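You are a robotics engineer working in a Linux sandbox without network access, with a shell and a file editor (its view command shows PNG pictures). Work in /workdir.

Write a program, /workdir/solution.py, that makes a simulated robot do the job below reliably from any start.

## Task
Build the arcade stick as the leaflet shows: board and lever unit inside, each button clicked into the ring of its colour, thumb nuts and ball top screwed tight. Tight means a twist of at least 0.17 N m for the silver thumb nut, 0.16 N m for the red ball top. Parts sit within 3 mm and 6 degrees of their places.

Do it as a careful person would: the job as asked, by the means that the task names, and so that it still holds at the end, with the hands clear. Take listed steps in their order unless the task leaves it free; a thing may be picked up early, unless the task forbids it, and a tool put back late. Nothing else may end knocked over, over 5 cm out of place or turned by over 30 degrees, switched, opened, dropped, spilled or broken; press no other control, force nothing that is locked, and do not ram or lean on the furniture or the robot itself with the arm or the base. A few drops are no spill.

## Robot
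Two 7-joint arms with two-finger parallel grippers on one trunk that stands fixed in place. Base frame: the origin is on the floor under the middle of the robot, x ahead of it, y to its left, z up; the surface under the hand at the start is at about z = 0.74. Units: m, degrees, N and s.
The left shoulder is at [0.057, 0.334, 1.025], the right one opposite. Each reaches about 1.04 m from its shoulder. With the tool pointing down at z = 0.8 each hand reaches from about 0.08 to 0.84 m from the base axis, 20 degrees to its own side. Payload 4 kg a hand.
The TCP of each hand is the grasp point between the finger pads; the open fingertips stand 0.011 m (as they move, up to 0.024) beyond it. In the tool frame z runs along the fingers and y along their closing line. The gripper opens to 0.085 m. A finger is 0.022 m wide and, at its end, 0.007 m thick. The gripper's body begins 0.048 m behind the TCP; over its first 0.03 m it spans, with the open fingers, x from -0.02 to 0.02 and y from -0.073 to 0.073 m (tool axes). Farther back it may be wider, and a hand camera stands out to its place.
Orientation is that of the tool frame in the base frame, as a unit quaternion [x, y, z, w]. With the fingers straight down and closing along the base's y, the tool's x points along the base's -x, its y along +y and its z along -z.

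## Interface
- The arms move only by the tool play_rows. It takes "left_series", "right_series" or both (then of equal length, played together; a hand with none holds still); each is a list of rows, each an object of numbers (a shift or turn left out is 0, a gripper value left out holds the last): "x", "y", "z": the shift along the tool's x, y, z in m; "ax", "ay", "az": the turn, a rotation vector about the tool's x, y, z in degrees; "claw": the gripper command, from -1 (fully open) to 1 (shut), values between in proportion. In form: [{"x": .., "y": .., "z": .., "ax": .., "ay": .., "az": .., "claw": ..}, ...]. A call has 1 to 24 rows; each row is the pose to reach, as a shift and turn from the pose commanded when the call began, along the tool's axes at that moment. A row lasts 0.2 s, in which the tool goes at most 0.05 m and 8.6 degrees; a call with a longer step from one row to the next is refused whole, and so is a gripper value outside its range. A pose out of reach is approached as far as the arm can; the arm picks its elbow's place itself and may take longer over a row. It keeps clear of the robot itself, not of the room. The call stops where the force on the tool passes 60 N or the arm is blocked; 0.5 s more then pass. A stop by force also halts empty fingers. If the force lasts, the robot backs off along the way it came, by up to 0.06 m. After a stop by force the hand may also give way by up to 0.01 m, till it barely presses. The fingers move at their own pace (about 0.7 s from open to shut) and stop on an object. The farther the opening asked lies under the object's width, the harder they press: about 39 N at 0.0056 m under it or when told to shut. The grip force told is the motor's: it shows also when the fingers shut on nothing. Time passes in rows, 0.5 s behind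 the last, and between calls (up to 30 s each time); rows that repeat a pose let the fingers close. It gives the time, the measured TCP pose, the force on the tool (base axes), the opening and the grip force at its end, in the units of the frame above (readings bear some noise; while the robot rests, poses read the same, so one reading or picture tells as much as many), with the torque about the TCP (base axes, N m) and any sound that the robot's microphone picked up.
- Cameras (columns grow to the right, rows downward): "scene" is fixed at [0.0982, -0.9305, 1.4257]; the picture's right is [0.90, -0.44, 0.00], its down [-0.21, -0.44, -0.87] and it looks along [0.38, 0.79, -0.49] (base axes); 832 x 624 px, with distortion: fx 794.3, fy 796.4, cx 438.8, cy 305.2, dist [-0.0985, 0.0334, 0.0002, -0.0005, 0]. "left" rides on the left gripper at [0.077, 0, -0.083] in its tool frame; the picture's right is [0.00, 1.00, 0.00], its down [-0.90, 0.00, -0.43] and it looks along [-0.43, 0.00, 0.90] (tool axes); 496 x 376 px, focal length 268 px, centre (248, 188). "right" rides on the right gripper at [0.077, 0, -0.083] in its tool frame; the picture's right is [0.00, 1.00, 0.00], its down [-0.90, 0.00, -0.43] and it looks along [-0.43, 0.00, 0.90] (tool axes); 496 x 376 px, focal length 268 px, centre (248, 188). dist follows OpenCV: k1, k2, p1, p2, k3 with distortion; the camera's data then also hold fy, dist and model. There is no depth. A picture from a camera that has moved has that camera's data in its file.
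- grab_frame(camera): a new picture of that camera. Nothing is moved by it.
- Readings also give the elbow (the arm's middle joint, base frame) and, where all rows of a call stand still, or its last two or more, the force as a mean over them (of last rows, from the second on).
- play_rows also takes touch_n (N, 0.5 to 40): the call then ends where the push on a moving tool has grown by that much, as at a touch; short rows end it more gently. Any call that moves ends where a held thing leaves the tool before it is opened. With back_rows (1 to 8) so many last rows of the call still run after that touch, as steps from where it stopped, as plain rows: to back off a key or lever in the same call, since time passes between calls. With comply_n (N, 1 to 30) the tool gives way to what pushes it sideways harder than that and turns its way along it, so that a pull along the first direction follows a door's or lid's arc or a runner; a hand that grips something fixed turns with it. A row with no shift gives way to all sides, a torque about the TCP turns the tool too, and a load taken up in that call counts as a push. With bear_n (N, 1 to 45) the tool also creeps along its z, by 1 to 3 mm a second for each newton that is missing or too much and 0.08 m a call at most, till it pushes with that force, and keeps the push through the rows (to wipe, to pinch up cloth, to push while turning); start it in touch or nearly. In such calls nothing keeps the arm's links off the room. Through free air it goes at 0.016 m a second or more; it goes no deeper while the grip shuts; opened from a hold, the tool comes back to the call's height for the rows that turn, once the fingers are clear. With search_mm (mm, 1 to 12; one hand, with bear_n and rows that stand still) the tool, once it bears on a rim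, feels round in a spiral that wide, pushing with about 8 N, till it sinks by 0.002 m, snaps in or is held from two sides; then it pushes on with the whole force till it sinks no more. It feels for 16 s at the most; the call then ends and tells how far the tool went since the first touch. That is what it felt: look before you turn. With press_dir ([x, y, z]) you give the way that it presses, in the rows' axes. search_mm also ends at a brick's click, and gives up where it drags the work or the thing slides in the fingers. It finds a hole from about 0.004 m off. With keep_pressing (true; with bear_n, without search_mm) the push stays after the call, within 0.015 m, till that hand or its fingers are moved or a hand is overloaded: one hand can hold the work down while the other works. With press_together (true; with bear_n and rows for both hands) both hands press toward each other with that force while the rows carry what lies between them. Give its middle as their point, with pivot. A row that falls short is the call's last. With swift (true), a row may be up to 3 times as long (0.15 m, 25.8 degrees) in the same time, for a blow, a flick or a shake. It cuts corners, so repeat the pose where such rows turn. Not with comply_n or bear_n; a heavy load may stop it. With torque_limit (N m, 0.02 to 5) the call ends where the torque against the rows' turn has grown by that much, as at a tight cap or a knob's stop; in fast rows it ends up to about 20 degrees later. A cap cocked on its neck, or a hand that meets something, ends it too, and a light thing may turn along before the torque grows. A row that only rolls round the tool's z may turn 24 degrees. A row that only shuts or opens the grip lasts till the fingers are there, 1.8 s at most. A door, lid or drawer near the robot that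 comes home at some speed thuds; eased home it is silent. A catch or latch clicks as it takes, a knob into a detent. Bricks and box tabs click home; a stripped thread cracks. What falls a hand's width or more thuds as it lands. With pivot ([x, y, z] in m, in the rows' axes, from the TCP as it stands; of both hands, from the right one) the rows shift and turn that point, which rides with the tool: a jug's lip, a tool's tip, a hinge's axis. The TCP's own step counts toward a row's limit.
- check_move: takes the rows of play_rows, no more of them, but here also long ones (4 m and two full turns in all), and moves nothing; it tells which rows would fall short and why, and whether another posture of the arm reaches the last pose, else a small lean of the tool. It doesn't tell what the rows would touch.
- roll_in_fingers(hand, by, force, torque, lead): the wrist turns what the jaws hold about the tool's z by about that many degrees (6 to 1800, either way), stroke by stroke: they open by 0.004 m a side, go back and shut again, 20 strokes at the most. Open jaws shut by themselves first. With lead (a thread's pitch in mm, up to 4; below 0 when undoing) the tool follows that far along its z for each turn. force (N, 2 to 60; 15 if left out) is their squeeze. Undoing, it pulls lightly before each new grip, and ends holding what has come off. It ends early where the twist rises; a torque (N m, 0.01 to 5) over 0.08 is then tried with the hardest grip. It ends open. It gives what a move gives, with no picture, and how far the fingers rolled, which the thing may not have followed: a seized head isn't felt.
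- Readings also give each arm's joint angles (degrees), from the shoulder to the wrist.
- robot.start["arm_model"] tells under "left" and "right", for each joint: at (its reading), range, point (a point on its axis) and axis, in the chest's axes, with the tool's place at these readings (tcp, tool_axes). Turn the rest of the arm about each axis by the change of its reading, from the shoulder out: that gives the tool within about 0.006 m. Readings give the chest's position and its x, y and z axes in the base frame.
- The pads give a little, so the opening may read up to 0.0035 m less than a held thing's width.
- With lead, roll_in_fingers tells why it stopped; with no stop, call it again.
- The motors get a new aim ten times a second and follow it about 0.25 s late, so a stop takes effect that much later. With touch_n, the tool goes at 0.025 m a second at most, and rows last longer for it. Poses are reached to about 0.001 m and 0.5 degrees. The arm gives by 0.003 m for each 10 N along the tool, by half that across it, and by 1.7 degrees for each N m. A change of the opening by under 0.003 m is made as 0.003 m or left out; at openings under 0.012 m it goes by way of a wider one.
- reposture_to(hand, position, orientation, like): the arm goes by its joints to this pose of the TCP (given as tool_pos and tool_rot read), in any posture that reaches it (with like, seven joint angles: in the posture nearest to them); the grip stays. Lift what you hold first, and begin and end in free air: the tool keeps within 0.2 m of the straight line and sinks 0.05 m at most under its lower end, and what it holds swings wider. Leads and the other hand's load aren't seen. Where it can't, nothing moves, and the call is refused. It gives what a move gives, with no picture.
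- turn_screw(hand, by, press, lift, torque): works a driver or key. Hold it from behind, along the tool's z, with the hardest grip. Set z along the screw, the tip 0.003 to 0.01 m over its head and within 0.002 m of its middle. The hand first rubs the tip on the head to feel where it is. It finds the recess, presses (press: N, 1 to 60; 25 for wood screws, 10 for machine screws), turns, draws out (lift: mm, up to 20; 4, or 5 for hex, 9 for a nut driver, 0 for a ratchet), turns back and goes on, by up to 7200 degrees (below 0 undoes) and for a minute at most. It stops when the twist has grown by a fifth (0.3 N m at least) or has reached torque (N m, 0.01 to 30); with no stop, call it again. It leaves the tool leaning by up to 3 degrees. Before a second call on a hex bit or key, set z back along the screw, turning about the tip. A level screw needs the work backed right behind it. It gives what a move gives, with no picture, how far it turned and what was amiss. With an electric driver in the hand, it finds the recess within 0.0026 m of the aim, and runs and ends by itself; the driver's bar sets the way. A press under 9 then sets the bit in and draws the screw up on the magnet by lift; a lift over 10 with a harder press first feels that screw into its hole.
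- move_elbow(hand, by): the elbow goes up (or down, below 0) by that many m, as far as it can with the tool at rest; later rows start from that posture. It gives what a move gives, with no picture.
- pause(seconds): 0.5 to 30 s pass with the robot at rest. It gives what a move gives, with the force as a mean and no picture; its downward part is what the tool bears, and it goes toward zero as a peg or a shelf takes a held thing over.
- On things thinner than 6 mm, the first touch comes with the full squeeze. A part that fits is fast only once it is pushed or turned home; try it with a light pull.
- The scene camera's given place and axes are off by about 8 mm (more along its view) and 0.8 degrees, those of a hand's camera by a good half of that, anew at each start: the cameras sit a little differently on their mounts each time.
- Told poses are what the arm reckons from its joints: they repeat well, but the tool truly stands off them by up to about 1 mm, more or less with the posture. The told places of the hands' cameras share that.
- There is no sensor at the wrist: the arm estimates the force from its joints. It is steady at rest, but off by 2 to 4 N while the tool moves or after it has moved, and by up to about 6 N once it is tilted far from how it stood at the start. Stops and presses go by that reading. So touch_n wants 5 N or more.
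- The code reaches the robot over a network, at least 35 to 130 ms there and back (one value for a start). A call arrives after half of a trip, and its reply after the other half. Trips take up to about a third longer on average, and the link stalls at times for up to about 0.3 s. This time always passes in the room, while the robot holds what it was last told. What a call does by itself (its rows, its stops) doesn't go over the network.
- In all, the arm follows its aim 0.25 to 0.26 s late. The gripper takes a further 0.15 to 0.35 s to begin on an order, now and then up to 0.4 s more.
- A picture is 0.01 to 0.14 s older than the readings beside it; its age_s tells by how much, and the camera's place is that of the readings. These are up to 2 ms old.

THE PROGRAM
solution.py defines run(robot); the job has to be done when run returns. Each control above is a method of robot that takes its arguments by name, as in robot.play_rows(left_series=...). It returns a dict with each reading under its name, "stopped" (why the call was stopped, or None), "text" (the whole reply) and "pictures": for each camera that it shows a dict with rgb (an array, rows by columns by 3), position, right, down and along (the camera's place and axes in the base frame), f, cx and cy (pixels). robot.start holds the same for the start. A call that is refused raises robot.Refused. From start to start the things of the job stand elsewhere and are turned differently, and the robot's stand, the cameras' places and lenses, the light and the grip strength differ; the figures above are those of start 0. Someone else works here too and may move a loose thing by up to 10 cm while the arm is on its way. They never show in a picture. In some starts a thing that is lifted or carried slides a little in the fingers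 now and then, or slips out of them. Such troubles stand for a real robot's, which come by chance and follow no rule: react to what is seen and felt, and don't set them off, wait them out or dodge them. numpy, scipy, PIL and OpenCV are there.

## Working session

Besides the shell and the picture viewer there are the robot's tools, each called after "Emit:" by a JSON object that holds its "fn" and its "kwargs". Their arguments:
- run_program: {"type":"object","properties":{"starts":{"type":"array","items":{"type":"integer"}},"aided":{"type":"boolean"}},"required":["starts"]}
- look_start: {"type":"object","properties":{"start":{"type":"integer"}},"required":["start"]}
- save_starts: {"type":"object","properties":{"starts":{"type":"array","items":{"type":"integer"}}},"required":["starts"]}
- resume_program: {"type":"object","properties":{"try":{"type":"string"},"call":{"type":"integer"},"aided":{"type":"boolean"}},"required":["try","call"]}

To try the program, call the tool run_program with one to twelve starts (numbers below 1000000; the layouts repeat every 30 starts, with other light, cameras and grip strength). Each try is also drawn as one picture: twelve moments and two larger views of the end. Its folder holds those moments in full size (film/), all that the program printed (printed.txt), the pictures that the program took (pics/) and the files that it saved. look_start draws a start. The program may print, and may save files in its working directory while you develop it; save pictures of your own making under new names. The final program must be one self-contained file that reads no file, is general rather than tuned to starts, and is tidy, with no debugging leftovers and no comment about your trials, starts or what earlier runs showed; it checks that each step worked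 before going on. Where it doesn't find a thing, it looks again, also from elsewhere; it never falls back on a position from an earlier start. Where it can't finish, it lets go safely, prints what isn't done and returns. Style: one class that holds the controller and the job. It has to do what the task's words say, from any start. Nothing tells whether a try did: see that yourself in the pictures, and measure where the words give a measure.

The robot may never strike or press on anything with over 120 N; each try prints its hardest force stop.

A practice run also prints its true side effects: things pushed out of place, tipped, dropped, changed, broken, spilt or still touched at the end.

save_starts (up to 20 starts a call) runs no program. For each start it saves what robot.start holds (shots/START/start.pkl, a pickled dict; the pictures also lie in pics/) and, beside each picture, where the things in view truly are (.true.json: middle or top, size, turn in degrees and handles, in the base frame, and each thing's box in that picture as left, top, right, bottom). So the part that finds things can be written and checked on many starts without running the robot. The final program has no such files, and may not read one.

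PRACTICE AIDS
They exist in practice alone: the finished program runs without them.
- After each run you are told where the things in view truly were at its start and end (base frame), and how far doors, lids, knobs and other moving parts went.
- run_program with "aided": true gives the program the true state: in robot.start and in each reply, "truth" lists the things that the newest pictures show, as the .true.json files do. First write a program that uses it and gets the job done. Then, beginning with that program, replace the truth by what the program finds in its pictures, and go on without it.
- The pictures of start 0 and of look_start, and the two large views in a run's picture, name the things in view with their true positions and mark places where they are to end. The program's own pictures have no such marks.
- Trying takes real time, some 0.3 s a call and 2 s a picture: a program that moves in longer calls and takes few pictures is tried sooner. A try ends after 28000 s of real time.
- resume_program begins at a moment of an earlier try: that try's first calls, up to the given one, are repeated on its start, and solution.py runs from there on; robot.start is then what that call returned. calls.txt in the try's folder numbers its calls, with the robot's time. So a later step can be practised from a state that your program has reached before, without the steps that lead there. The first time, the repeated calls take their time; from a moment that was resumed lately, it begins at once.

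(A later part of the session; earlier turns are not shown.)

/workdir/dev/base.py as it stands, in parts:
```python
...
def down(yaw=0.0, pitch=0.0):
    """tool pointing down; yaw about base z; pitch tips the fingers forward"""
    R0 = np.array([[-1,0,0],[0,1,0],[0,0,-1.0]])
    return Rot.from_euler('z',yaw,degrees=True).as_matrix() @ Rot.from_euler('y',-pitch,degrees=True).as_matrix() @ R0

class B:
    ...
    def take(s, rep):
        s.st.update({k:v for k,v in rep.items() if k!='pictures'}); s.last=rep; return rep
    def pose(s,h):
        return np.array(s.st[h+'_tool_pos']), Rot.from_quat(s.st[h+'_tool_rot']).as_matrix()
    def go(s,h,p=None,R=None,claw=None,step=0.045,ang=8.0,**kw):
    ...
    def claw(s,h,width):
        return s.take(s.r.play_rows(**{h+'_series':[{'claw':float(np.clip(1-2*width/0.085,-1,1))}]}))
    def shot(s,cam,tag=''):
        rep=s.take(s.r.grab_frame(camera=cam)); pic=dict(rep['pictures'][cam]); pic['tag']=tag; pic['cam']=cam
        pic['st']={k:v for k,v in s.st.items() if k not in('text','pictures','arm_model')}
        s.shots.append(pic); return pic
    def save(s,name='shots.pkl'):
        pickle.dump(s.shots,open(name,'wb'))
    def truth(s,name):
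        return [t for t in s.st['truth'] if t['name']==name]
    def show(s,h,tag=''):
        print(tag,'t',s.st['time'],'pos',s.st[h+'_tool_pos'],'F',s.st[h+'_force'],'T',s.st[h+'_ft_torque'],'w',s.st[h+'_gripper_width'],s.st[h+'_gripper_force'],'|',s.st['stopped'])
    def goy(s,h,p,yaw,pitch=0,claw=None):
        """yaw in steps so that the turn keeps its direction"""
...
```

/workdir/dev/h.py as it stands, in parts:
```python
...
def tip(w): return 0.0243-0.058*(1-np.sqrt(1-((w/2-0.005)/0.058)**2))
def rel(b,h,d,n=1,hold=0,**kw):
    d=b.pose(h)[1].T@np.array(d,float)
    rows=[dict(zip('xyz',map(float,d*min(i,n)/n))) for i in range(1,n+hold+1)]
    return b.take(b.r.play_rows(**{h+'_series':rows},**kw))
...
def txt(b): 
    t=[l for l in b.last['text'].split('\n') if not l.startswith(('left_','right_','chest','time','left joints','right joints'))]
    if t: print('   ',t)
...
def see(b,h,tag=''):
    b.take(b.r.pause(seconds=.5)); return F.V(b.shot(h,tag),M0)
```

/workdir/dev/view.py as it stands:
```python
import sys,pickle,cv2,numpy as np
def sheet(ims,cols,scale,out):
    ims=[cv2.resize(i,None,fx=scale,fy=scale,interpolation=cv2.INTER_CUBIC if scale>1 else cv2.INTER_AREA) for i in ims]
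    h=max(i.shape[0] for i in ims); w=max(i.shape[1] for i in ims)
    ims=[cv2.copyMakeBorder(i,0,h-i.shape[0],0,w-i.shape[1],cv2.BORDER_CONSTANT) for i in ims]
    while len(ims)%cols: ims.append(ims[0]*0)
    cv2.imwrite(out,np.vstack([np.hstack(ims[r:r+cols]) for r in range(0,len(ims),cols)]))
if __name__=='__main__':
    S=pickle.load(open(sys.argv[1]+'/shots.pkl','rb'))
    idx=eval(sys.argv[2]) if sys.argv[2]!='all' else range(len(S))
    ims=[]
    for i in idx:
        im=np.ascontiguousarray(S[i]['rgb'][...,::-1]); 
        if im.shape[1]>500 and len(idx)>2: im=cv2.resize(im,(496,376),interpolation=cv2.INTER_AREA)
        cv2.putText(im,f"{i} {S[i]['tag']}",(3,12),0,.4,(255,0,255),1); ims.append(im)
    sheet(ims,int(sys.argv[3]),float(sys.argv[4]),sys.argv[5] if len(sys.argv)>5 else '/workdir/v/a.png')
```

View /workdir/v/a.png

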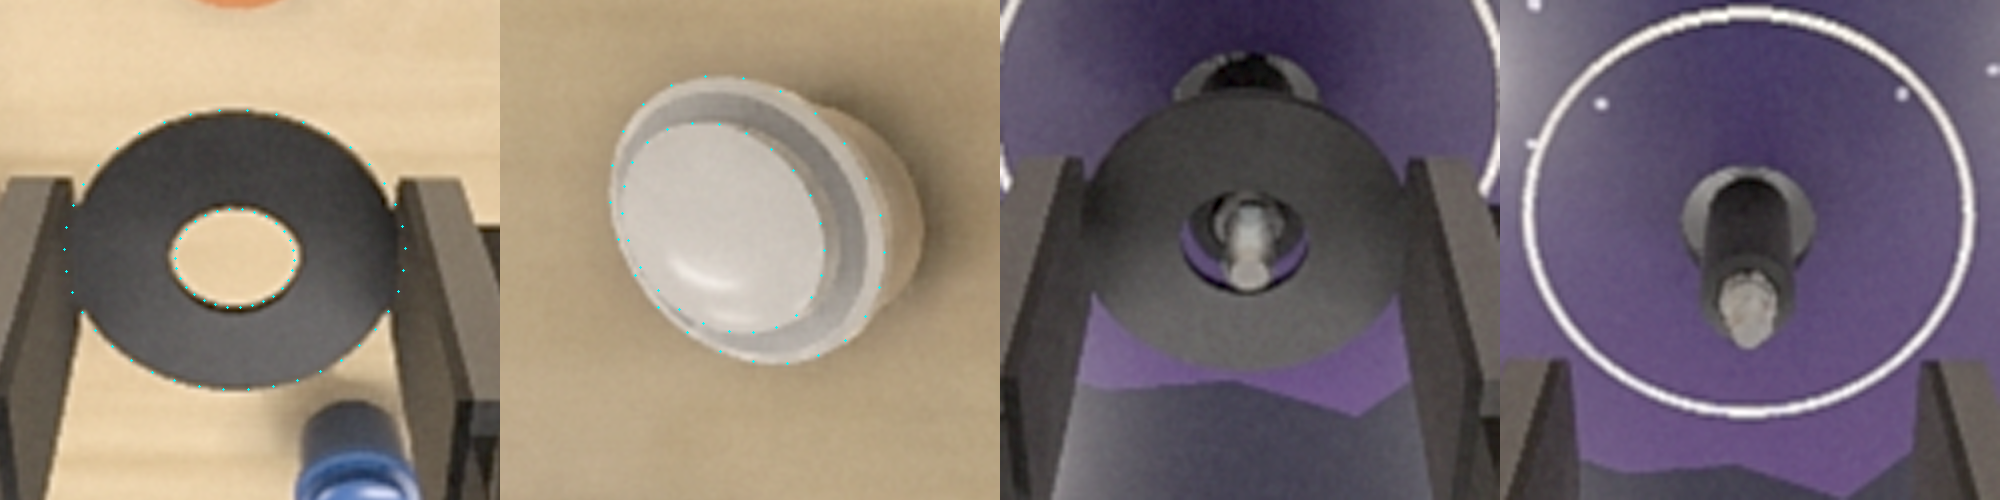

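```bash
cd /workdir && grep left runs/013_start9/printed.txt | cut -c1-60 | head -9
cat > dev/e10.py <<'EOF'
def rows(b,h,ds,**kw):
    R=b.pose(h)[1]; return b.take(b.r.play_rows(**{h+'_series':[dict(zip('xyz',map(float,R.T@np.array(d)))) for d in ds]},**kw))
def turn(b,h,deg,n=1,hold=0,dz=0,**kw):
    return b.take(b.r.play_rows(**{h+'_series':[dict(az=deg*min(i,n)/n,z=dz*min(i,n)/n) for i in range(1,n+hold+1)]},**kw))
def run(robot):
    b=B(robot); h='left'; b.yaw={'left':175,'right':-180}; zg=.7604; b.show(h,'start')
    t=np.arange(1,25)/24; r=.0012*np.sin(np.pi*t)
    rows(b,h,[(r[i]*np.cos(i*1.0),r[i]*np.sin(i*1.0),-.0025-.003*t[i]) for i in range(24)]); b.show(h,f'foot {b.pose(h)[0][2]-zg:.4f}'); see(b,h,'wiggled')
    for i in range(5):
        rel(b,h,[0,0,-0.003],2,2); b.show(h,f'foot {b.pose(h)[0][2]-zg:.4f}'); txt(b)
        if b.st[h+'_force'][2]>6: break
    b.claw(h,.05); rel(b,h,[0,0,.04],2); see(b,h,'free'); print(b.truth('dust washer'))
    S=[.6087,.3256]; n=[0.60508,0.0512]
    b.go(h,[*S,.9]); b.goy(h,[*n,.9],265); b.claw(h,.05); z=.74+.006+tip(.035); b.go(h,[*n,z+.03],down(265)); rel(b,h,[0,0,-.03],3,1); b.claw(h,.031); b.show(h,'grip'); zg=b.pose(h)[0][2]
    b.go(h,[*n,.89]); b.goy(h,[*S,.89],300); b.go(h,[*S,zg+.095],down(300)); see(b,h,'over'); b.show(h)
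    for i in range(10):
        rel(b,h,[0,0,-0.0015],2,2); b.show(h,f'foot {b.pose(h)[0][2]-zg:.4f}'); txt(b)
        if b.st[h+'_force'][2]>4: break
    for k in range(12):
        print('J',b.st['left_joint angles'])
        turn(b,h,264,11,0,dz=.001*264/360,torque_limit=.3); b.show(h,f'{k} foot {b.pose(h)[0][2]-zg:.4f}'); txt(b); J=b.st['left_joint angles'][6]
        if b.st['stopped']: break
        b.claw(h,.043); turn(b,h,-264,11); b.claw(h,.031)
    see(b,h,'end'); b.shot('scene')
    b.save()
EOF
cat dev/base.py dev/h.py dev/e10.py > solution.py
```

```text
left [-0.2 -0.3 -0.6] [ 0.16  0.   -0.  ] [2.5, 58.1, -77.5,
left [-0.2  0.2  0.3] [ 0.16 -0.    0.  ] [-21.1, 54.8, -82.
left [ 0.4  0.8 -0.3] [-0.   -0.    0.16] [-41.8, 56.8, -87.
left [ 0.   0.2 -1. ] [-0.16  0.    0.16] [-54.6, 60.7, -87.
left [ 0.1 -0.2 -0.6] [-0.08  0.08  0.16] [-55.6, 65.2, -82.
left [-0.2 -0.3  0.4] [ 0.16 -0.    0.  ] [-60.6, 70.1, -83.
left [-0.9  0.1 -0.4] [-0.   -0.   -0.11] [-40.0, 41.4, -23.
left [ 0.3  0.4 -0.1] [-0.08 -0.08 -0.16] [-2.4, 47.0, 44.1,
```

Emit:
{"fn": "resume_program", "kwargs": {"try": "runs/016_start0", "call": 366, "aided": true}}

```text
start 0: the program ran to its end; ended at 551 s after 55 calls; force stops 0; side effects: fight ball is still touched; picture: runs/017_start0/film.png
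truly, at the start (base frame, m): arcade stick case middle [0.662, 0.246, 0.774], turned -95.0 degrees; encoder board middle [0.542, 0.486, 0.745], turned 58.0 degrees; lever unit middle [0.551, 0.667, 0.78], turned -63.0 degrees; top panel middle [0.732, 0.568, 0.764], turned -90.0 degrees; shaft cover middle [0.524, 0.012, 0.754], turned -73.0 degrees; dust washer middle [0.688, -0.016, 0.754], turned -90.0 degrees; silver thumb nut middle [0.501, 0.394, 0.746], turned 180.0 degrees; silver thumb nut middle [0.498, 0.074, 0.746], turned 87.0 degrees; silver thumb nut middle [0.479, 0.028, 0.746], turned -56.0 degrees; silver thumb nut middle [0.679, 0.07, 0.746], turned 117.0 degrees; red arcade button middle [0.532, 0.321, 0.755], turned 169.0 degrees; yellow arcade button middle [0.426, -0.041, 0.755], turned 93.0 degrees; green arcade button middle [0.636, -0.278, 0.755], turned -26.0 degrees; blue arcade button middle [0.538, -0.034, 0.755], turned 177.0 degrees; red arcade button middle [0.501, 0.143, 0.755], turned 158.0 degrees; yellow arcade button middle [0.491, -0.264, 0.755], turned 13.0 degrees
truly, at the end (base frame, m): arcade stick case middle [0.61, 0.247, 0.774], turned -95.0 degrees; encoder board middle [0.62, 0.198, 0.76], turned -95.0 degrees; top panel middle [0.61, 0.248, 0.794], turned -95.0 degrees; shaft cover middle [0.609, 0.325, 0.806], turned -74.0 degrees; dust washer middle [0.609, 0.325, 0.798], turned -90.0 degrees; silver thumb nut middle [0.501, 0.394, 0.746], turned 180.0 degrees; silver thumb nut middle [0.498, 0.074, 0.746], turned 87.0 degrees; silver thumb nut middle [0.479, 0.028, 0.746], turned -56.0 degrees; silver thumb nut middle [0.679, 0.07, 0.746], turned 117.0 degrees; red arcade button middle [0.617, 0.255, 0.792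], turned 164.0 degrees; yellow arcade button middle [0.426, -0.041, 0.755], turned 93.0 degrees; green arcade button middle [0.636, -0.278, 0.755], turned -26.0 degrees; blue arcade button middle [0.538, -0.034, 0.755], turned 177.0 degrees; red arcade button middle [0.578, 0.258, 0.792], turned 163.0 degrees; yellow arcade button middle [0.491, -0.264, 0.755], turned 13.0 degrees; green arcade button middle [0.665, -0.117, 0.755], turned 12.0 degrees
t 459.4 pos [0.6097, 0.3261, 0.8226] F [0.1, 1.3, -1.5] T [-0.27, 0.05, 0.26] w 0.0374 17.4 | None
[{'name': 'dust washer', 'centre': [0.61, 0.326, 0.798], 'size': [0.038, 0.038, 0.002], 'yaw': -90.0, 'tilt': 0, 'foot_top_z': [0.797, 0.799]}]
grip t 472.2 pos [0.6051, 0.051, 0.769] F [0.0, 0.3, -0.5] T [0.06, 0.12, 0.3] w 0.0335 18.0 | None
 t 477.5 pos [0.6095, 0.3252, 0.8643] F [1.2, 0.3, 0.1] T [-0.09, 0.33, 0.25] w 0.0335 17.7 | None
foot 0.0930 t 479.2 pos [0.6093, 0.3252, 0.862] F [0.7, 1.3, -0.6] T [-0.19, 0.14, 0.23] w 0.0335 17.9 | None
foot 0.0919 t 480.6 pos [0.6093, 0.3254, 0.8609] F [-0.4, 1.1, -0.4] T [-0.14, 0.01, 0.19] w 0.0335 17.8 | None
foot 0.0909 t 482.1 pos [0.6093, 0.3252, 0.8599] F [-0.4, 0.6, -0.1] T [-0.1, -0.01, 0.24] w 0.0335 17.5 | None
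foot 0.0893 t 483.6 pos [0.609, 0.3254, 0.8583] F [0.4, -0.4, 0.5] T [0.0, 0.16, 0.14] w 0.0335 17.5 | None
foot 0.0879 t 485.0 pos [0.6091, 0.3252, 0.8569] F [0.6, -0.4, -0.1] T [0.02, 0.18, 0.25] w 0.0335 17.5 | None
foot 0.0850 t 486.5 pos [0.609, 0.3254, 0.854] F [1.3, -0.2, -1.0] T [0.06, 0.29, 0.25] w 0.0335 17.7 | None
foot 0.0850 t 487.9 pos [0.6091, 0.3254, 0.854] F [1.3, -0.1, 0.5] T [0.03, 0.3, 0.27] w 0.0335 17.8 | None
foot 0.0850 t 489.4 pos [0.6092, 0.3254, 0.854] F [0.3, 0.0, 4.5] T [0.05, 0.33, 0.29] w 0.0335 17.4 | None
J [-2.4, 42.9, -4.9, 80.0, 4.0, 57.2, -123.8]
0 foot 0.0839 t 494.1 pos [0.6088, 0.325, 0.8529] F [-0.9, 1.2, 3.9] T [-0.09, 0.18, 0.25] w 0.0335 17.6 | None
J [31.1, 55.0, 61.5, 81.8, -49.0, 72.1, -85.4]
1 foot 0.0815 t 505.2 pos [0.6089, 0.3258, 0.8505] F [0.6, 1.2, -0.9] T [-0.37, 0.37, 0.14] w 0.0338 16.7 | None
J [33.1, 58.2, 68.0, 82.3, -54.5, 75.8, -82.0]
2 foot 0.0807 t 516.3 pos [0.6088, 0.3258, 0.8497] F [2.1, -0.9, -0.3] T [0.04, 0.45, 0.06] w 0.0338 17.2 | None
J [32.0, 56.6, 64.7, 82.1, -52.0, 73.9, -83.5]
3 foot 0.0801 t 527.7 pos [0.6092, 0.3255, 0.8491] F [0.8, -1.2, 1.5] T [0.02, 0.33, 0.14] w 0.0335 18.4 | None
J [32.6, 57.3, 66.1, 82.3, -53.1, 74.5, -82.5]
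4 foot 0.0794 t 538.8 pos [0.6091, 0.3255, 0.8484] F [1.8, -0.3, -0.9] T [-0.2, 0.32, 0.14] w 0.0335 17.5 | None
J [31.9, 56.6, 64.3, 82.1, -51.6, 73.6, -83.7]
5 foot 0.0788 t 549.3 pos [0.609, 0.3252, 0.8478] F [1.2, 0.1, -0.8] T [-0.03, 0.32, -0.09] w 0.0346 18.6 | stopped in row 5 (left hand): the torque grew by the amount asked; the commanded pose is now the measured one
    ['stopped in row 5 (left hand): the torque grew by the amount asked; the commanded pose is now the measured one']
```

```bash
cd /workdir && head -30 runs/017_start0/printed.txt | cut -c1-200
```

```text
start t 445.2 pos [0.6099, 0.3261, 0.8437] F [0.8, 1.5, -1.7] T [-0.25, 0.18, 0.01] w 0.0374 17.2 | None
foot 0.0775 t 450.7 pos [0.6098, 0.3264, 0.8379] F [1.1, -0.8, -1.2] T [0.13, 0.31, -0.02] w 0.0374 17.6 | None
foot 0.0749 t 453.5 pos [0.6096, 0.3266, 0.8353] F [0.1, 0.1, -1.1] T [-0.07, 0.13, 0.14] w 0.0374 17.5 | None
foot 0.0721 t 454.9 pos [0.6095, 0.3262, 0.8325] F [0.1, -0.5, -0.3] T [0.03, 0.05, 0.16] w 0.0374 17.3 | None
foot 0.0684 t 456.4 pos [0.6098, 0.3262, 0.8288] F [0.1, 0.4, 0.6] T [-0.04, 0.08, 0.19] w 0.0374 17.3 | None
foot 0.0656 t 457.9 pos [0.6096, 0.3261, 0.826] F [-0.5, 1.4, 0.2] T [-0.31, 0.03, 0.24] w 0.0374 17.6 | None
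foot 0.0622 t 459.4 pos [0.6097, 0.3261, 0.8226] F [0.1, 1.3, -1.5] T [-0.27, 0.05, 0.26] w 0.0374 17.4 | None
[{'name': 'dust washer', 'centre': [0.61, 0.326, 0.798], 'size': [0.038, 0.038, 0.002], 'yaw': -90.0, 'tilt': 0, 'foot_top_z': [0.797, 0.799]}]
grip t 472.2 pos [0.6051, 0.051, 0.769] F [0.0, 0.3, -0.5] T [0.06, 0.12, 0.3] w 0.0335 18.0 | None
 t 477.5 pos [0.6095, 0.3252, 0.8643] F [1.2, 0.3, 0.1] T [-0.09, 0.33, 0.25] w 0.0335 17.7 | None
foot 0.0930 t 479.2 pos [0.6093, 0.3252, 0.862] F [0.7, 1.3, -0.6] T [-0.19, 0.14, 0.23] w 0.0335 17.9 | None
foot 0.0919 t 480.6 pos [0.6093, 0.3254, 0.8609] F [-0.4, 1.1, -0.4] T [-0.14, 0.01, 0.19] w 0.0335 17.8 | None
foot 0.0909 t 482.1 pos [0.6093, 0.3252, 0.8599] F [-0.4, 0.6, -0.1] T [-0.1, -0.01, 0.24] w 0.0335 17.5 | None
foot 0.0893 t 483.6 pos [0.609, 0.3254, 0.8583] F [0.4, -0.4, 0.5] T [0.0, 0.16, 0.14] w 0.0335 17.5 | None
foot 0.0879 t 485.0 pos [0.6091, 0.3252, 0.8569] F [0.6, -0.4, -0.1] T [0.02, 0.18, 0.25] w 0.0335 17.5 | None
foot 0.0850 t 486.5 pos [0.609, 0.3254, 0.854] F [1.3, -0.2, -1.0] T [0.06, 0.29, 0.25] w 0.0335 17.7 | None
foot 0.0850 t 487.9 pos [0.6091, 0.3254, 0.854] F [1.3, -0.1, 0.5] T [0.03, 0.3, 0.27] w 0.0335 17.8 | None
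foot 0.0850 t 489.4 pos [0.6092, 0.3254, 0.854] F [0.3, 0.0, 4.5] T [0.05, 0.33, 0.29] w 0.0335 17.4 | None
J [-2.4, 42.9, -4.9, 80.0, 4.0, 57.2, -123.8]
0 foot 0.0839 t 494.1 pos [0.6088, 0.325, 0.8529] F [-0.9, 1.2, 3.9] T [-0.09, 0.18, 0.25] w 0.0335 17.6 | None
J [31.1, 55.0, 61.5, 81.8, -49.0, 72.1, -85.4]
1 foot 0.0815 t 505.2 pos [0.6089, 0.3258, 0.8505] F [0.6, 1.2, -0.9] T [-0.37, 0.37, 0.14] w 0.0338 16.7 | None
J [33.1, 58.2, 68.0, 82.3, -54.5, 75.8, -82.0]
2 foot 0.0807 t 516.3 pos [0.6088, 0.3258, 0.8497] F [2.1, -0.9, -0.3] T [0.04, 0.45, 0.06] w 0.0338 17.2 | None
J [32.0, 56.6, 64.7, 82.1, -52.0, 73.9, -83.5]
3 foot 0.0801 t 527.7 pos [0.6092, 0.3255, 0.8491] F [0.8, -1.2, 1.5] T [0.02, 0.33, 0.14] w 0.0335 18.4 | None
J [32.6, 57.3, 66.1, 82.3, -53.1, 74.5, -82.5]
4 foot 0.0794 t 538.8 pos [0.6091, 0.3255, 0.8484] F [1.8, -0.3, -0.9] T [-0.2, 0.32, 0.14] w 0.0335 17.5 | None
J [31.9, 56.6, 64.3, 82.1, -51.6, 73.6, -83.7]
5 foot 0.0788 t 549.3 pos [0.609, 0.3252, 0.8478] F [1.2, 0.1, -0.8] T [-0.03, 0.32, -0.09] w 0.0346 18.6 | stopped in row 5 (left hand): the torque grew by the amount asked; the commanded pose is now
```

```bash
cd /workdir
cat > dev/e11.py <<'EOF'
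def turn(b,h,deg,n=1,hold=0,dz=0,**kw):
    return b.take(b.r.play_rows(**{h+'_series':[dict(az=deg*min(i,n)/n,z=dz*min(i,n)/n) for i in range(1,n+hold+1)]},**kw))
def run(robot):
    b=B(robot); h='left'
    def rep(tag):
        T=b.st['left_ft_torque']; print(tag,'T',T[2],'yaw',round(np.degrees(np.arctan2(-b.pose(h)[1][1,0],-b.pose(h)[1][0,0]))),b.st['left_gripper_width'],b.st['left_gripper_force'],'heard' in b.last['text'] and b.last['text'][-30:],(b.st['stopped'] or '')[:16])
    b.claw(h,.043); rep('open'); turn(b,h,-100,5); rep('back'); turn(b,h,20,5); rep('free'); turn(b,h,0,5); rep('rest'); b.claw(h,0); rep('grip')
    for i in range(22):
        turn(b,h,10,2,2); rep(i)
    b.claw(h,.043); rep('open'); turn(b,h,0,5); rep('rest');  turn(b,h,-200,9); b.claw(h,0)
    for lim in (.2,.2,.3,.3,.4,.5):
        turn(b,h,35,10,torque_limit=lim); rep(lim); b.claw(h,.043); rep('open'); b.claw(h,0)
    b.claw(h,.043)
EOF
cat dev/base.py dev/h.py dev/e11.py > solution.py; tail -1 runs/017_start0/calls.txt; tail -1 runs/011_start0/calls.txt; cut -c1-120 runs/011_start0/printed.txt
```

```text
421 550.9 s grab_frame
237 448.8 s play_rows
free t 424.0 pos [0.5439, 0.3761, 0.8257] F [0.4, 1.2, -0.6] T [-0.15, 0.06, 0.13] w 0.0353 0.0 | None
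free t 425.7 pos [0.5434, 0.3761, 0.8254] F [0.7, -0.4, 0.3] T [0.07, 0.15, -0.01] w 0.0353 0.0 | None
grip t 427.1 pos [0.5439, 0.3763, 0.8254] F [1.4, -0.3, 1.6] T [0.11, 0.03, 0.08] w 0.0252 38.8 | None
0 Tz 0.06 J7 80.4 yaw 99.3 [(-78.0, [0.545, 0.377, 0.803])] -95.0 3.9
    ['taken']
1 Tz 0.14 J7 84.2 yaw 94.3 [(-83.0, [0.545, 0.377, 0.803])] -95.0 3.8
    ['taken']
2 Tz 0.14 J7 88.2 yaw 89.4 [(-88.0, [0.545, 0.377, 0.803])] -95.0 4.3
    ['taken']
3 Tz 0.18 J7 92.0 yaw 84.3 [(-93.0, [0.545, 0.377, 0.803])] -95.0 3.6
    ['taken']
4 Tz 0.17 J7 95.5 yaw 79.4 [(-97.0, [0.545, 0.377, 0.803])] -95.0 4.0
    ['taken']
5 Tz 0.15 J7 99.6 yaw 74.3 [(-97.0, [0.545, 0.377, 0.803])] -95.0 3.8
    ['taken']
6 Tz 0.07 J7 104.0 yaw 69.0 [(-97.0, [0.545, 0.377, 0.803])] -95.0 3.6
    ['taken']
7 Tz -0.12 J7 107.9 yaw 63.9 [(-97.0, [0.545, 0.377, 0.803])] -95.0 4.2
    ['taken']
8 Tz 0.28 J7 111.5 yaw 59.4 [(-99.0, [0.545, 0.377, 0.803])] -95.0 4.3
    ['taken']
9 Tz 0.21 J7 115.3 yaw 54.4 [(-103.0, [0.545, 0.377, 0.803])] -95.0 3.8
    ['taken']
10 Tz 0.22 J7 119.1 yaw 49.7 [(-107.0, [0.545, 0.377, 0.803])] -95.0 4.9
    ['taken']
11 Tz 0.32 J7 123.2 yaw 44.6 [(-112.0, [0.545, 0.377, 0.803])] -95.0 4.6
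    ['taken']
12 Tz 0.48 J7 127.0 yaw 39.6 [(-116.0, [0.545, 0.377, 0.803])] -95.0 4.5
    ['taken']
13 Tz 0.4 J7 132.5 yaw 34.7 [(-121.0, [0.545, 0.377, 0.803])] -95.0 4.8
    ['taken']
open t 448.8 pos [0.5443, 0.3764, 0.8253] F [1.0, -0.1, -0.3] T [-0.01, 0.21, 0.07] w 0.0364 0.0 | None
```

Emit:
{"fn": "resume_program", "kwargs": {"try": "runs/017_start0", "call": 421, "aided": true}}

```text
start 0: the program ran to its end; ended at 626 s after 50 calls; force stops 0; side effects: none; picture: runs/018_start0/film.png
truly, at the start (base frame, m): arcade stick case middle [0.662, 0.246, 0.774], turned -95.0 degrees; encoder board middle [0.542, 0.486, 0.745], turned 58.0 degrees; lever unit middle [0.551, 0.667, 0.78], turned -63.0 degrees; top panel middle [0.732, 0.568, 0.764], turned -90.0 degrees; shaft cover middle [0.524, 0.012, 0.754], turned -73.0 degrees; dust washer middle [0.688, -0.016, 0.754], turned -90.0 degrees; silver thumb nut middle [0.501, 0.394, 0.746], turned 180.0 degrees; silver thumb nut middle [0.498, 0.074, 0.746], turned 87.0 degrees; silver thumb nut middle [0.479, 0.028, 0.746], turned -56.0 degrees; silver thumb nut middle [0.679, 0.07, 0.746], turned 117.0 degrees; red arcade button middle [0.532, 0.321, 0.755], turned 169.0 degrees; yellow arcade button middle [0.426, -0.041, 0.755], turned 93.0 degrees; green arcade button middle [0.636, -0.278, 0.755], turned -26.0 degrees; blue arcade button middle [0.538, -0.034, 0.755], turned 177.0 degrees; red arcade button middle [0.501, 0.143, 0.755], turned 158.0 degrees; yellow arcade button middle [0.491, -0.264, 0.755], turned 13.0 degrees
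truly, at the end (base frame, m): arcade stick case middle [0.61, 0.247, 0.774], turned -95.0 degrees; encoder board middle [0.62, 0.198, 0.76], turned -95.0 degrees; lever unit middle [0.609, 0.325, 0.79], turned -95.0 degrees; top panel middle [0.61, 0.247, 0.794], turned -95.0 degrees; shaft cover middle [0.609, 0.325, 0.806], turned -74.0 degrees; dust washer middle [0.609, 0.325, 0.798], turned -90.0 degrees; silver thumb nut middle [0.501, 0.394, 0.746], turned 180.0 degrees; silver thumb nut middle [0.498, 0.074, 0.746], turned 87.0 degrees; silver thumb nut middle [0.479, 0.028, 0.746], turned -56.0 degrees; silver thumb nut middle [0.679, 0.07, 0.746], turned 117.0 degrees; red arcade button middle [0.617, 0.255, 0.792], turned 164.0 degrees; yellow arcade button middle [0.426, -0.041, 0.755], turned 93.0 degrees; green arcade button middle [0.636, -0.278, 0.755], turned -26.0 degrees; blue arcade button middle [0.538, -0.034, 0.755], turned 177.0 degrees; red arcade button middle [0.578, 0.258, 0.792], turned 163.0 degrees; yellow arcade button middle [0.491, -0.264, 0.755], turned 13.0 degrees
open T 0.11 yaw -169 0.0428 0.1 False 
back T 0.08 yaw -69 0.0428 0.0 False 
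free T 0.09 yaw -89 0.0428 0.1 False 
rest T 0.07 yaw -89 0.0428 0.0 False 
grip T 0.12 yaw -89 0.0349 38.3 False 
0 T 0.43 yaw -98 0.0349 38.3 False 
1 T 0.74 yaw -108 0.0346 39.0 False 
2 T 0.91 yaw -118 0.0335 39.1 False 
3 T 0.84 yaw -128 0.0349 38.4 False 
4 T 0.64 yaw -138 0.0346 39.6 False 
5 T 0.76 yaw -148 0.0335 38.3 False 
6 T 0.84 yaw -158 0.0338 38.9 False 
7 T 0.73 yaw -168 0.0335 39.0 False 
8 T 1.04 yaw -178 0.0335 38.9 False 
9 T 0.84 yaw 172 0.0338 38.9 False 
10 T 0.61 yaw 162 0.0346 39.2 False 
11 T 0.93 yaw 152 0.0335 38.8 False 
12 T 0.87 yaw 142 0.0349 38.4 False 
13 T 0.73 yaw 132 0.0346 39.1 False 
14 T 0.62 yaw 122 0.0335 39.2 False 
15 T 0.83 yaw 112 0.0338 38.6 False 
16 T 0.49 yaw 102 0.0335 38.7 False 
17 T 1.05 yaw 93 0.0335 38.6 False 
18 T 0.92 yaw 82 0.0338 38.9 False 
19 T 0.72 yaw 72 0.0346 38.7 False 
20 T 0.96 yaw 63 0.0335 39.3 False 
21 T 0.87 yaw 52 0.0349 39.0 False 
open T 0.16 yaw 51 0.0432 0.0 False 
rest T 0.17 yaw 51 0.0432 0.1 False 
0.2 T 0.11 yaw -109 0.0338 38.3 False stopped in row 2
open T 0.1 yaw -109 0.0432 0.1 False 
0.2 T 0.05 yaw -111 0.0338 39.0 False stopped in row 2
open T 0.12 yaw -111 0.0428 0.1 False 
0.3 T 0.06 yaw -114 0.0335 39.3 False stopped in row 3
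open T 0.1 yaw -113 0.0428 0.0 False 
0.3 T 0.14 yaw -116 0.0338 39.0 False stopped in row 3
open T 0.16 yaw -116 0.0428 0.0 False 
0.4 T 0.08 yaw -118 0.0338 38.7 False stopped in row 3
open T 0.09 yaw -118 0.0428 0.1 False 
0.5 T 0.2 yaw -119 0.0338 38.2 False stopped in row 3
open T 0.19 yaw -119 0.0428 0.0 False
```

```bash
cd /workdir
python - <<'EOF'
import pickle,json,glob,numpy as np
np.set_printoptions(linewidth=200,suppress=True,precision=2)
J={'left':[],'right':[]};P={'left':[],'right':[]};W=[]
for s in range(30):
    d=pickle.load(open(f'shots/{s}/start.pkl','rb'))
    for h in J: J[h].append(d[h+'_joint angles']); P[h].append(d[h+'_tool_pos'])
    T=[]
    for f in glob.glob(f'shots/{s}/pics/*.true.json'):
        t=json.load(open(f)); T+= t if isinstance(t,list) else t.get('things',[])
    w=[t['centre'] for t in T if t['name']=='dust washer']
    if w: W.append((s,round(float(np.hypot(w[0][0]-.06,w[0][1]-.33)),2),round(float(np.hypot(w[0][0]-.06,w[0][1]+.33)),2)))
for h in J: print(np.min(J[h],0),np.max(J[h],0),np.sort(np.array(J[h])[:,6]).round(),np.min(P[h],0),np.max(P[h],0))
print(W)
EOF
grep right runs/013_start9/printed.txt | cut -c1-130; cat runs/013_start9/pics/008_left.json; python dev/view.py runs/008_start0 all 4 .8
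```

```text
[ -33.8   11.7  -80.    73.7  -25.4   71.7 -159.6] [ 40.3  36.9  56.6  93.4  36.2  92.5 166.4] [-160. -156.  134.  135.  136.  137.  138.  139.  141.  141.  142.  142.  143.  145.  145.  145.  146.  147.  147.  148.  149.  149.  149.  150.  150.  151.  152.  153.  164.  166.] [0.41 0.08 0.99] [0.53 0.33 1.09]
[-42.8  15.9 -87.   74.7   7.2  74.  133.1] [ 16.6  40.6 -21.8  92.9  40.7  85.8 147.5] [133. 134. 134. 135. 136. 138. 138. 140. 140. 141. 142. 142. 142. 142. 142. 142. 142. 142. 142. 142. 143. 143. 143. 144. 144. 144. 145. 145. 147. 148.] [ 0.42 -0.29  0.99] [ 0.54 -0.09  1.09]
[(0, 0.72, 0.7), (1, 0.69, 0.68), (2, 0.62, 0.69), (3, 0.76, 0.71), (4, 0.75, 0.62), (5, 0.82, 0.8), (6, 0.7, 0.77), (7, 0.67, 0.64), (8, 0.59, 0.64), (9, 0.71, 0.8), (10, 0.75, 0.73), (11, 0.64, 0.73), (12, 0.67, 0.66), (13, 0.77, 0.74), (14, 0.78, 0.71), (15, 0.56, 0.58), (16, 0.73, 0.73), (17, 0.72, 0.65), (18, 0.69, 0.79), (19, 0.72, 0.63), (20, 0.63, 0.62), (21, 0.59, 0.58), (22, 0.75, 0.72), (23, 0.73, 0.67), (24, 0.78, 0.63), (25, 0.71, 0.7), (26, 0.82, 0.76), (27, 0.59, 0.62), (28, 0.67, 0.71), (29, 0.76, 0.72)]
right [ 0.3 -0.7 -0.3] [0.23 0.   0.  ] [-35.4, 27.1, -39.1, 90.5, 17.8, 68.8, 172.9] 2.0
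right [-80.    0.5  -0.1] [ -0.     0.   -40.46] [-44.4, 75.0, -118.5, 90.2, 72.9, 117.4, 175.6] 5.1
right [ -94.3 -141.7   -0.7] [  0.33  -0.33 -39.95] [-43.4, 74.9, -118.1, 89.9, 73.3, 116.7, 175.7] 18.8
right [ -82.5 -274.1   -1.3] [  0.17  -0.5  -39.33] [-40.1, 75.4, -118.2, 88.1, 74.9, 117.4, 175.3] 19.7
right [ -46.1 -366.    -2.6] [ -0.16  -0.82 -33.18] [-35.6, 75.5, -118.5, 89.7, 74.6, 117.5, 175.4] 21.5
right [-107.7 -256.1   36. ] [   0.98   -0.7  -122.87] [-35.9, 75.6, -118.6, 90.4, 74.6, 117.2, 175.4] 23.1
right [ -68.7 -286.5   35.6] [-1.4100e+00 -1.1000e-01  1.4764e+02] [-36.1, 75.7, -118.7, 90.7, 74.5, 117.2, 175.7] 24.8cat: runs/013_start9/pics/008_left.json: No such file or directory
```

View /workdir/v/a.png

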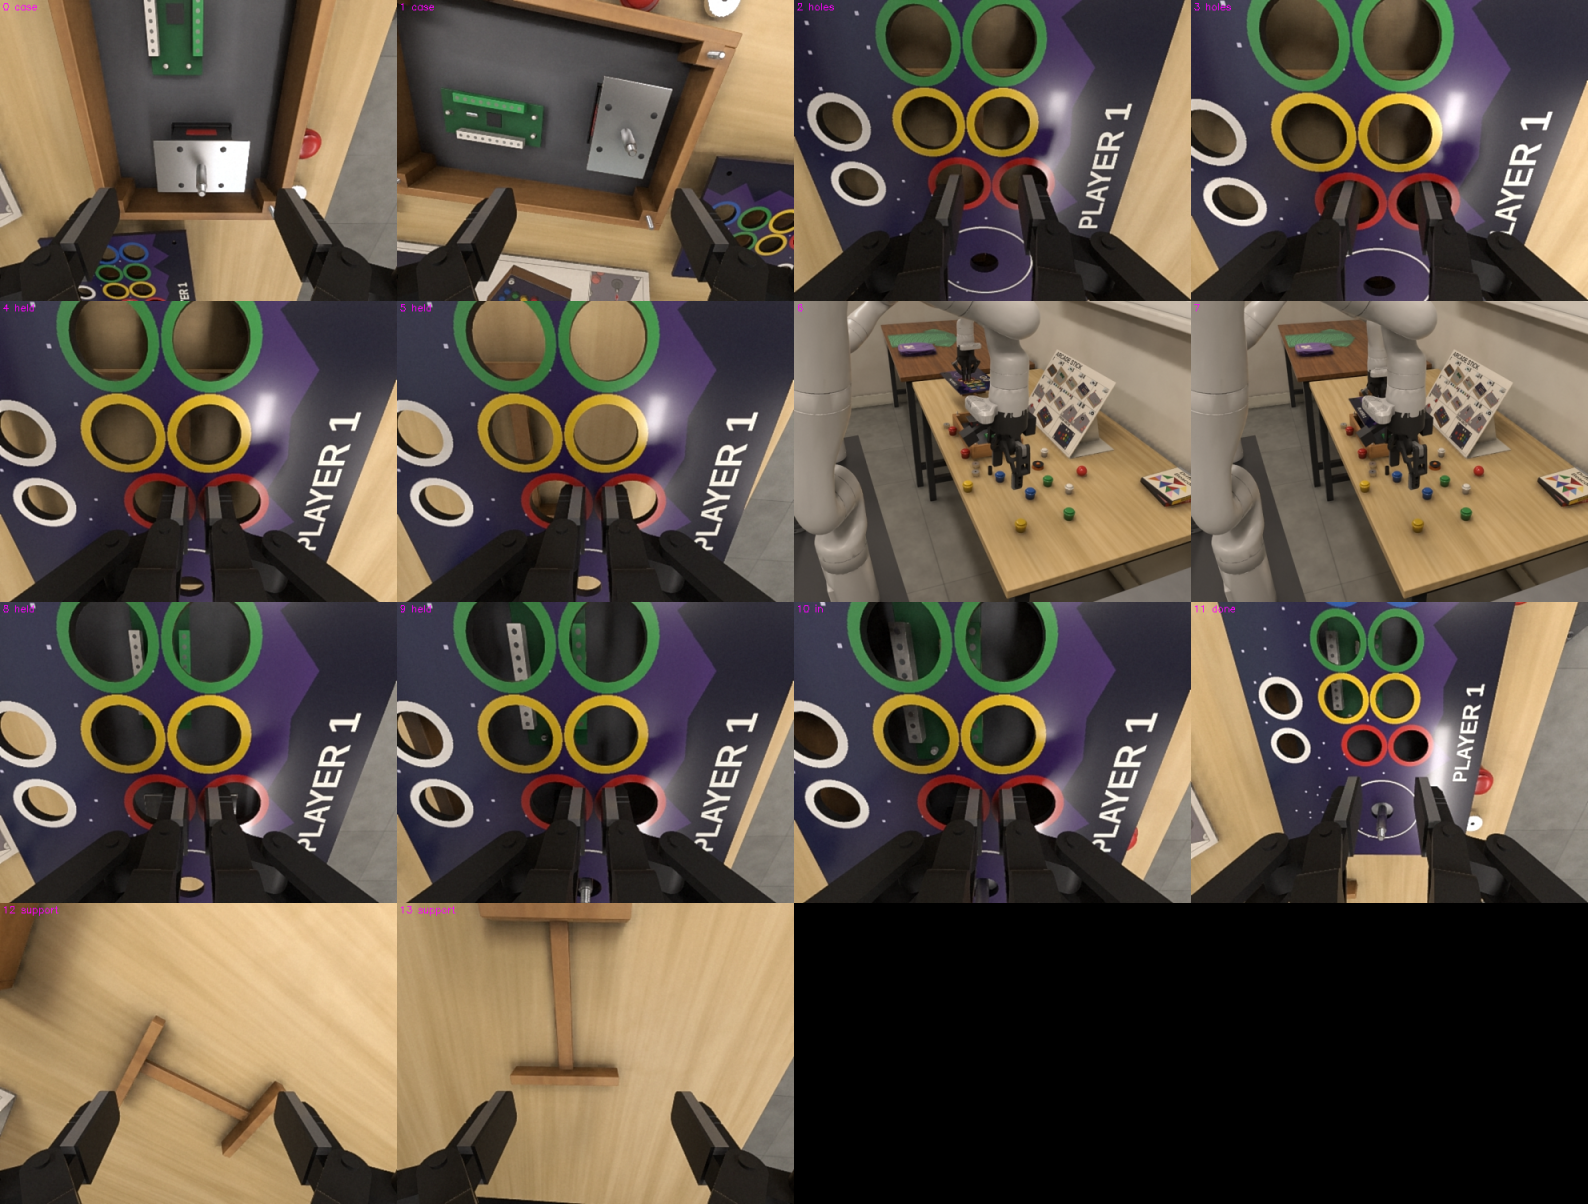

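```bash
cd /workdir && cat > src/survey_test.py <<'EOF'
import numpy as np, pickle, time, cv2
from scipy.spatial.transform import Rotation
SHOULDER = {"left": np.array([0.06, 0.33, 1.025]), "right": np.array([0.06, -0.33, 1.025])}
def turn(vector): return Rotation.from_rotvec(vector, degrees=True).as_matrix()
def turn_of(matrix): return Rotation.from_matrix(matrix).as_rotvec(degrees=True)
def wrap(a): return (a+180)%360-180
def pointing_down(yaw, lean=0.0): return turn([0,0,yaw]) @ turn([0,180-lean,0])
def yaw_of(R): return np.degrees(np.arctan2(-R[0,1],R[1,1]))
class M:
    def __init__(s,robot):
        s.robot=robot; s.state=dict(robot.start); s.aim={h:s.pose(h) for h in SHOULDER}; s.meta=[]; s.log=open('log.txt','w')
    def pose(s,h): return np.array(s.state[h+'_tool_pos']), Rotation.from_quat(s.state[h+'_tool_rot']).as_matrix()
    def play(s,h,poses,**kw):
        for k in range(0,len(poses),20):
            p0,R0=s.aim[h]; part=poses[k:k+20]
            rows=[dict(zip(('x','y','z','ax','ay','az'),map(float,[*(R0.T@(p-p0)),*turn_of(R0.T@R)]))) for p,R in part]
            s.state.update(s.robot.play_rows(**{h+'_series':rows},**kw)); s.aim[h]=part[-1]
            if s.state['stopped']: print('STOP',s.state['stopped']); s.aim[h]=s.pose(h); return
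        p,R=s.pose(h); a,A=s.aim[h]
        print(h,np.round((p-a)*1000,1),np.round(turn_of(R@A.T),2),s.state[h+'_joint angles'],s.state['time'],file=s.log if np.linalg.norm(p-a)<.003 else None)
        s.aim[h]=(a+0.3*(p-a), turn(0.3*turn_of(R@A.T))@A)
    def move(s,h,p,R):
        p=np.array(p,float); p0,R0=s.aim[h]
        az=lambda v: np.degrees(np.arctan2(v[1]-SHOULDER[h][1],v[0]-SHOULDER[h][0]))
        j=s.state[h+'_joint angles'][6]*(1 if h=='right' else -1)
        now=j+wrap(yaw_of(R0)-az(p0)-180-j); twist=wrap(yaw_of(R)-az(p)-180)-now+az(p)-az(p0)
        n=int(np.ceil(max(np.linalg.norm(p-p0)/0.048,abs(twist)/8.2))); rest=turn_of((turn([0,0,twist])@R0).T@R)
        s.play(h,[(p0+(p-p0)*f,turn([0,0,twist*f])@R0@turn(rest*f)) for f in list(np.arange(1,n+1)/n)+[1]])
    def shot(s,h,tag):
        r=s.robot.grab_frame(camera=h); s.state.update(r); pic=dict(r['pictures'][h])
        s.meta.append(dict(pic,tag=tag,cam=h,st={k:v for k,v in s.state.items() if k not in('pictures','text','arm_model')}))
def run(robot):
    m=M(robot)
    P=[t for t in robot.start['truth'] if t['name']=='top panel'][0]['centre']
    m.move('left',[.55,.72,.97],pointing_down(120)); m.shot('left','survey')
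    for x,y in ((.62,.02),(.64,-.13),(.62,-.28)):
        m.move('right',[x,y,.97],pointing_down(-90)); m.shot('right','survey')
    for x,y,yaw in ((.6,-.1,-90),(.6,-.1,180),(.6,-.1,100)):
        m.move('right',[x,y,.87],pointing_down(yaw)); m.shot('right','cal')
    m.move('right',[.42,-.45,.97],pointing_down(120))
    for y in (.56,.40,.24,.08):
        m.move('left',[.57,y,.97],pointing_down(90)); m.shot('left','survey')
    for yaw,z in ((90,.85),(190,.88),(290,.85)):
        p=np.array([P[0],P[1]-.04,z]); d=p[:2]-SHOULDER['left'][:2]; p[:2]=SHOULDER['left'][:2]+d*min(1,.67/np.linalg.norm(d))
        m.move('left',p,pointing_down(yaw)); m.shot('left','panel')
    pickle.dump(m.meta,open('shots.pkl','wb'))
EOF
cp src/survey_test.py solution.py
```

```text
(no output)
```

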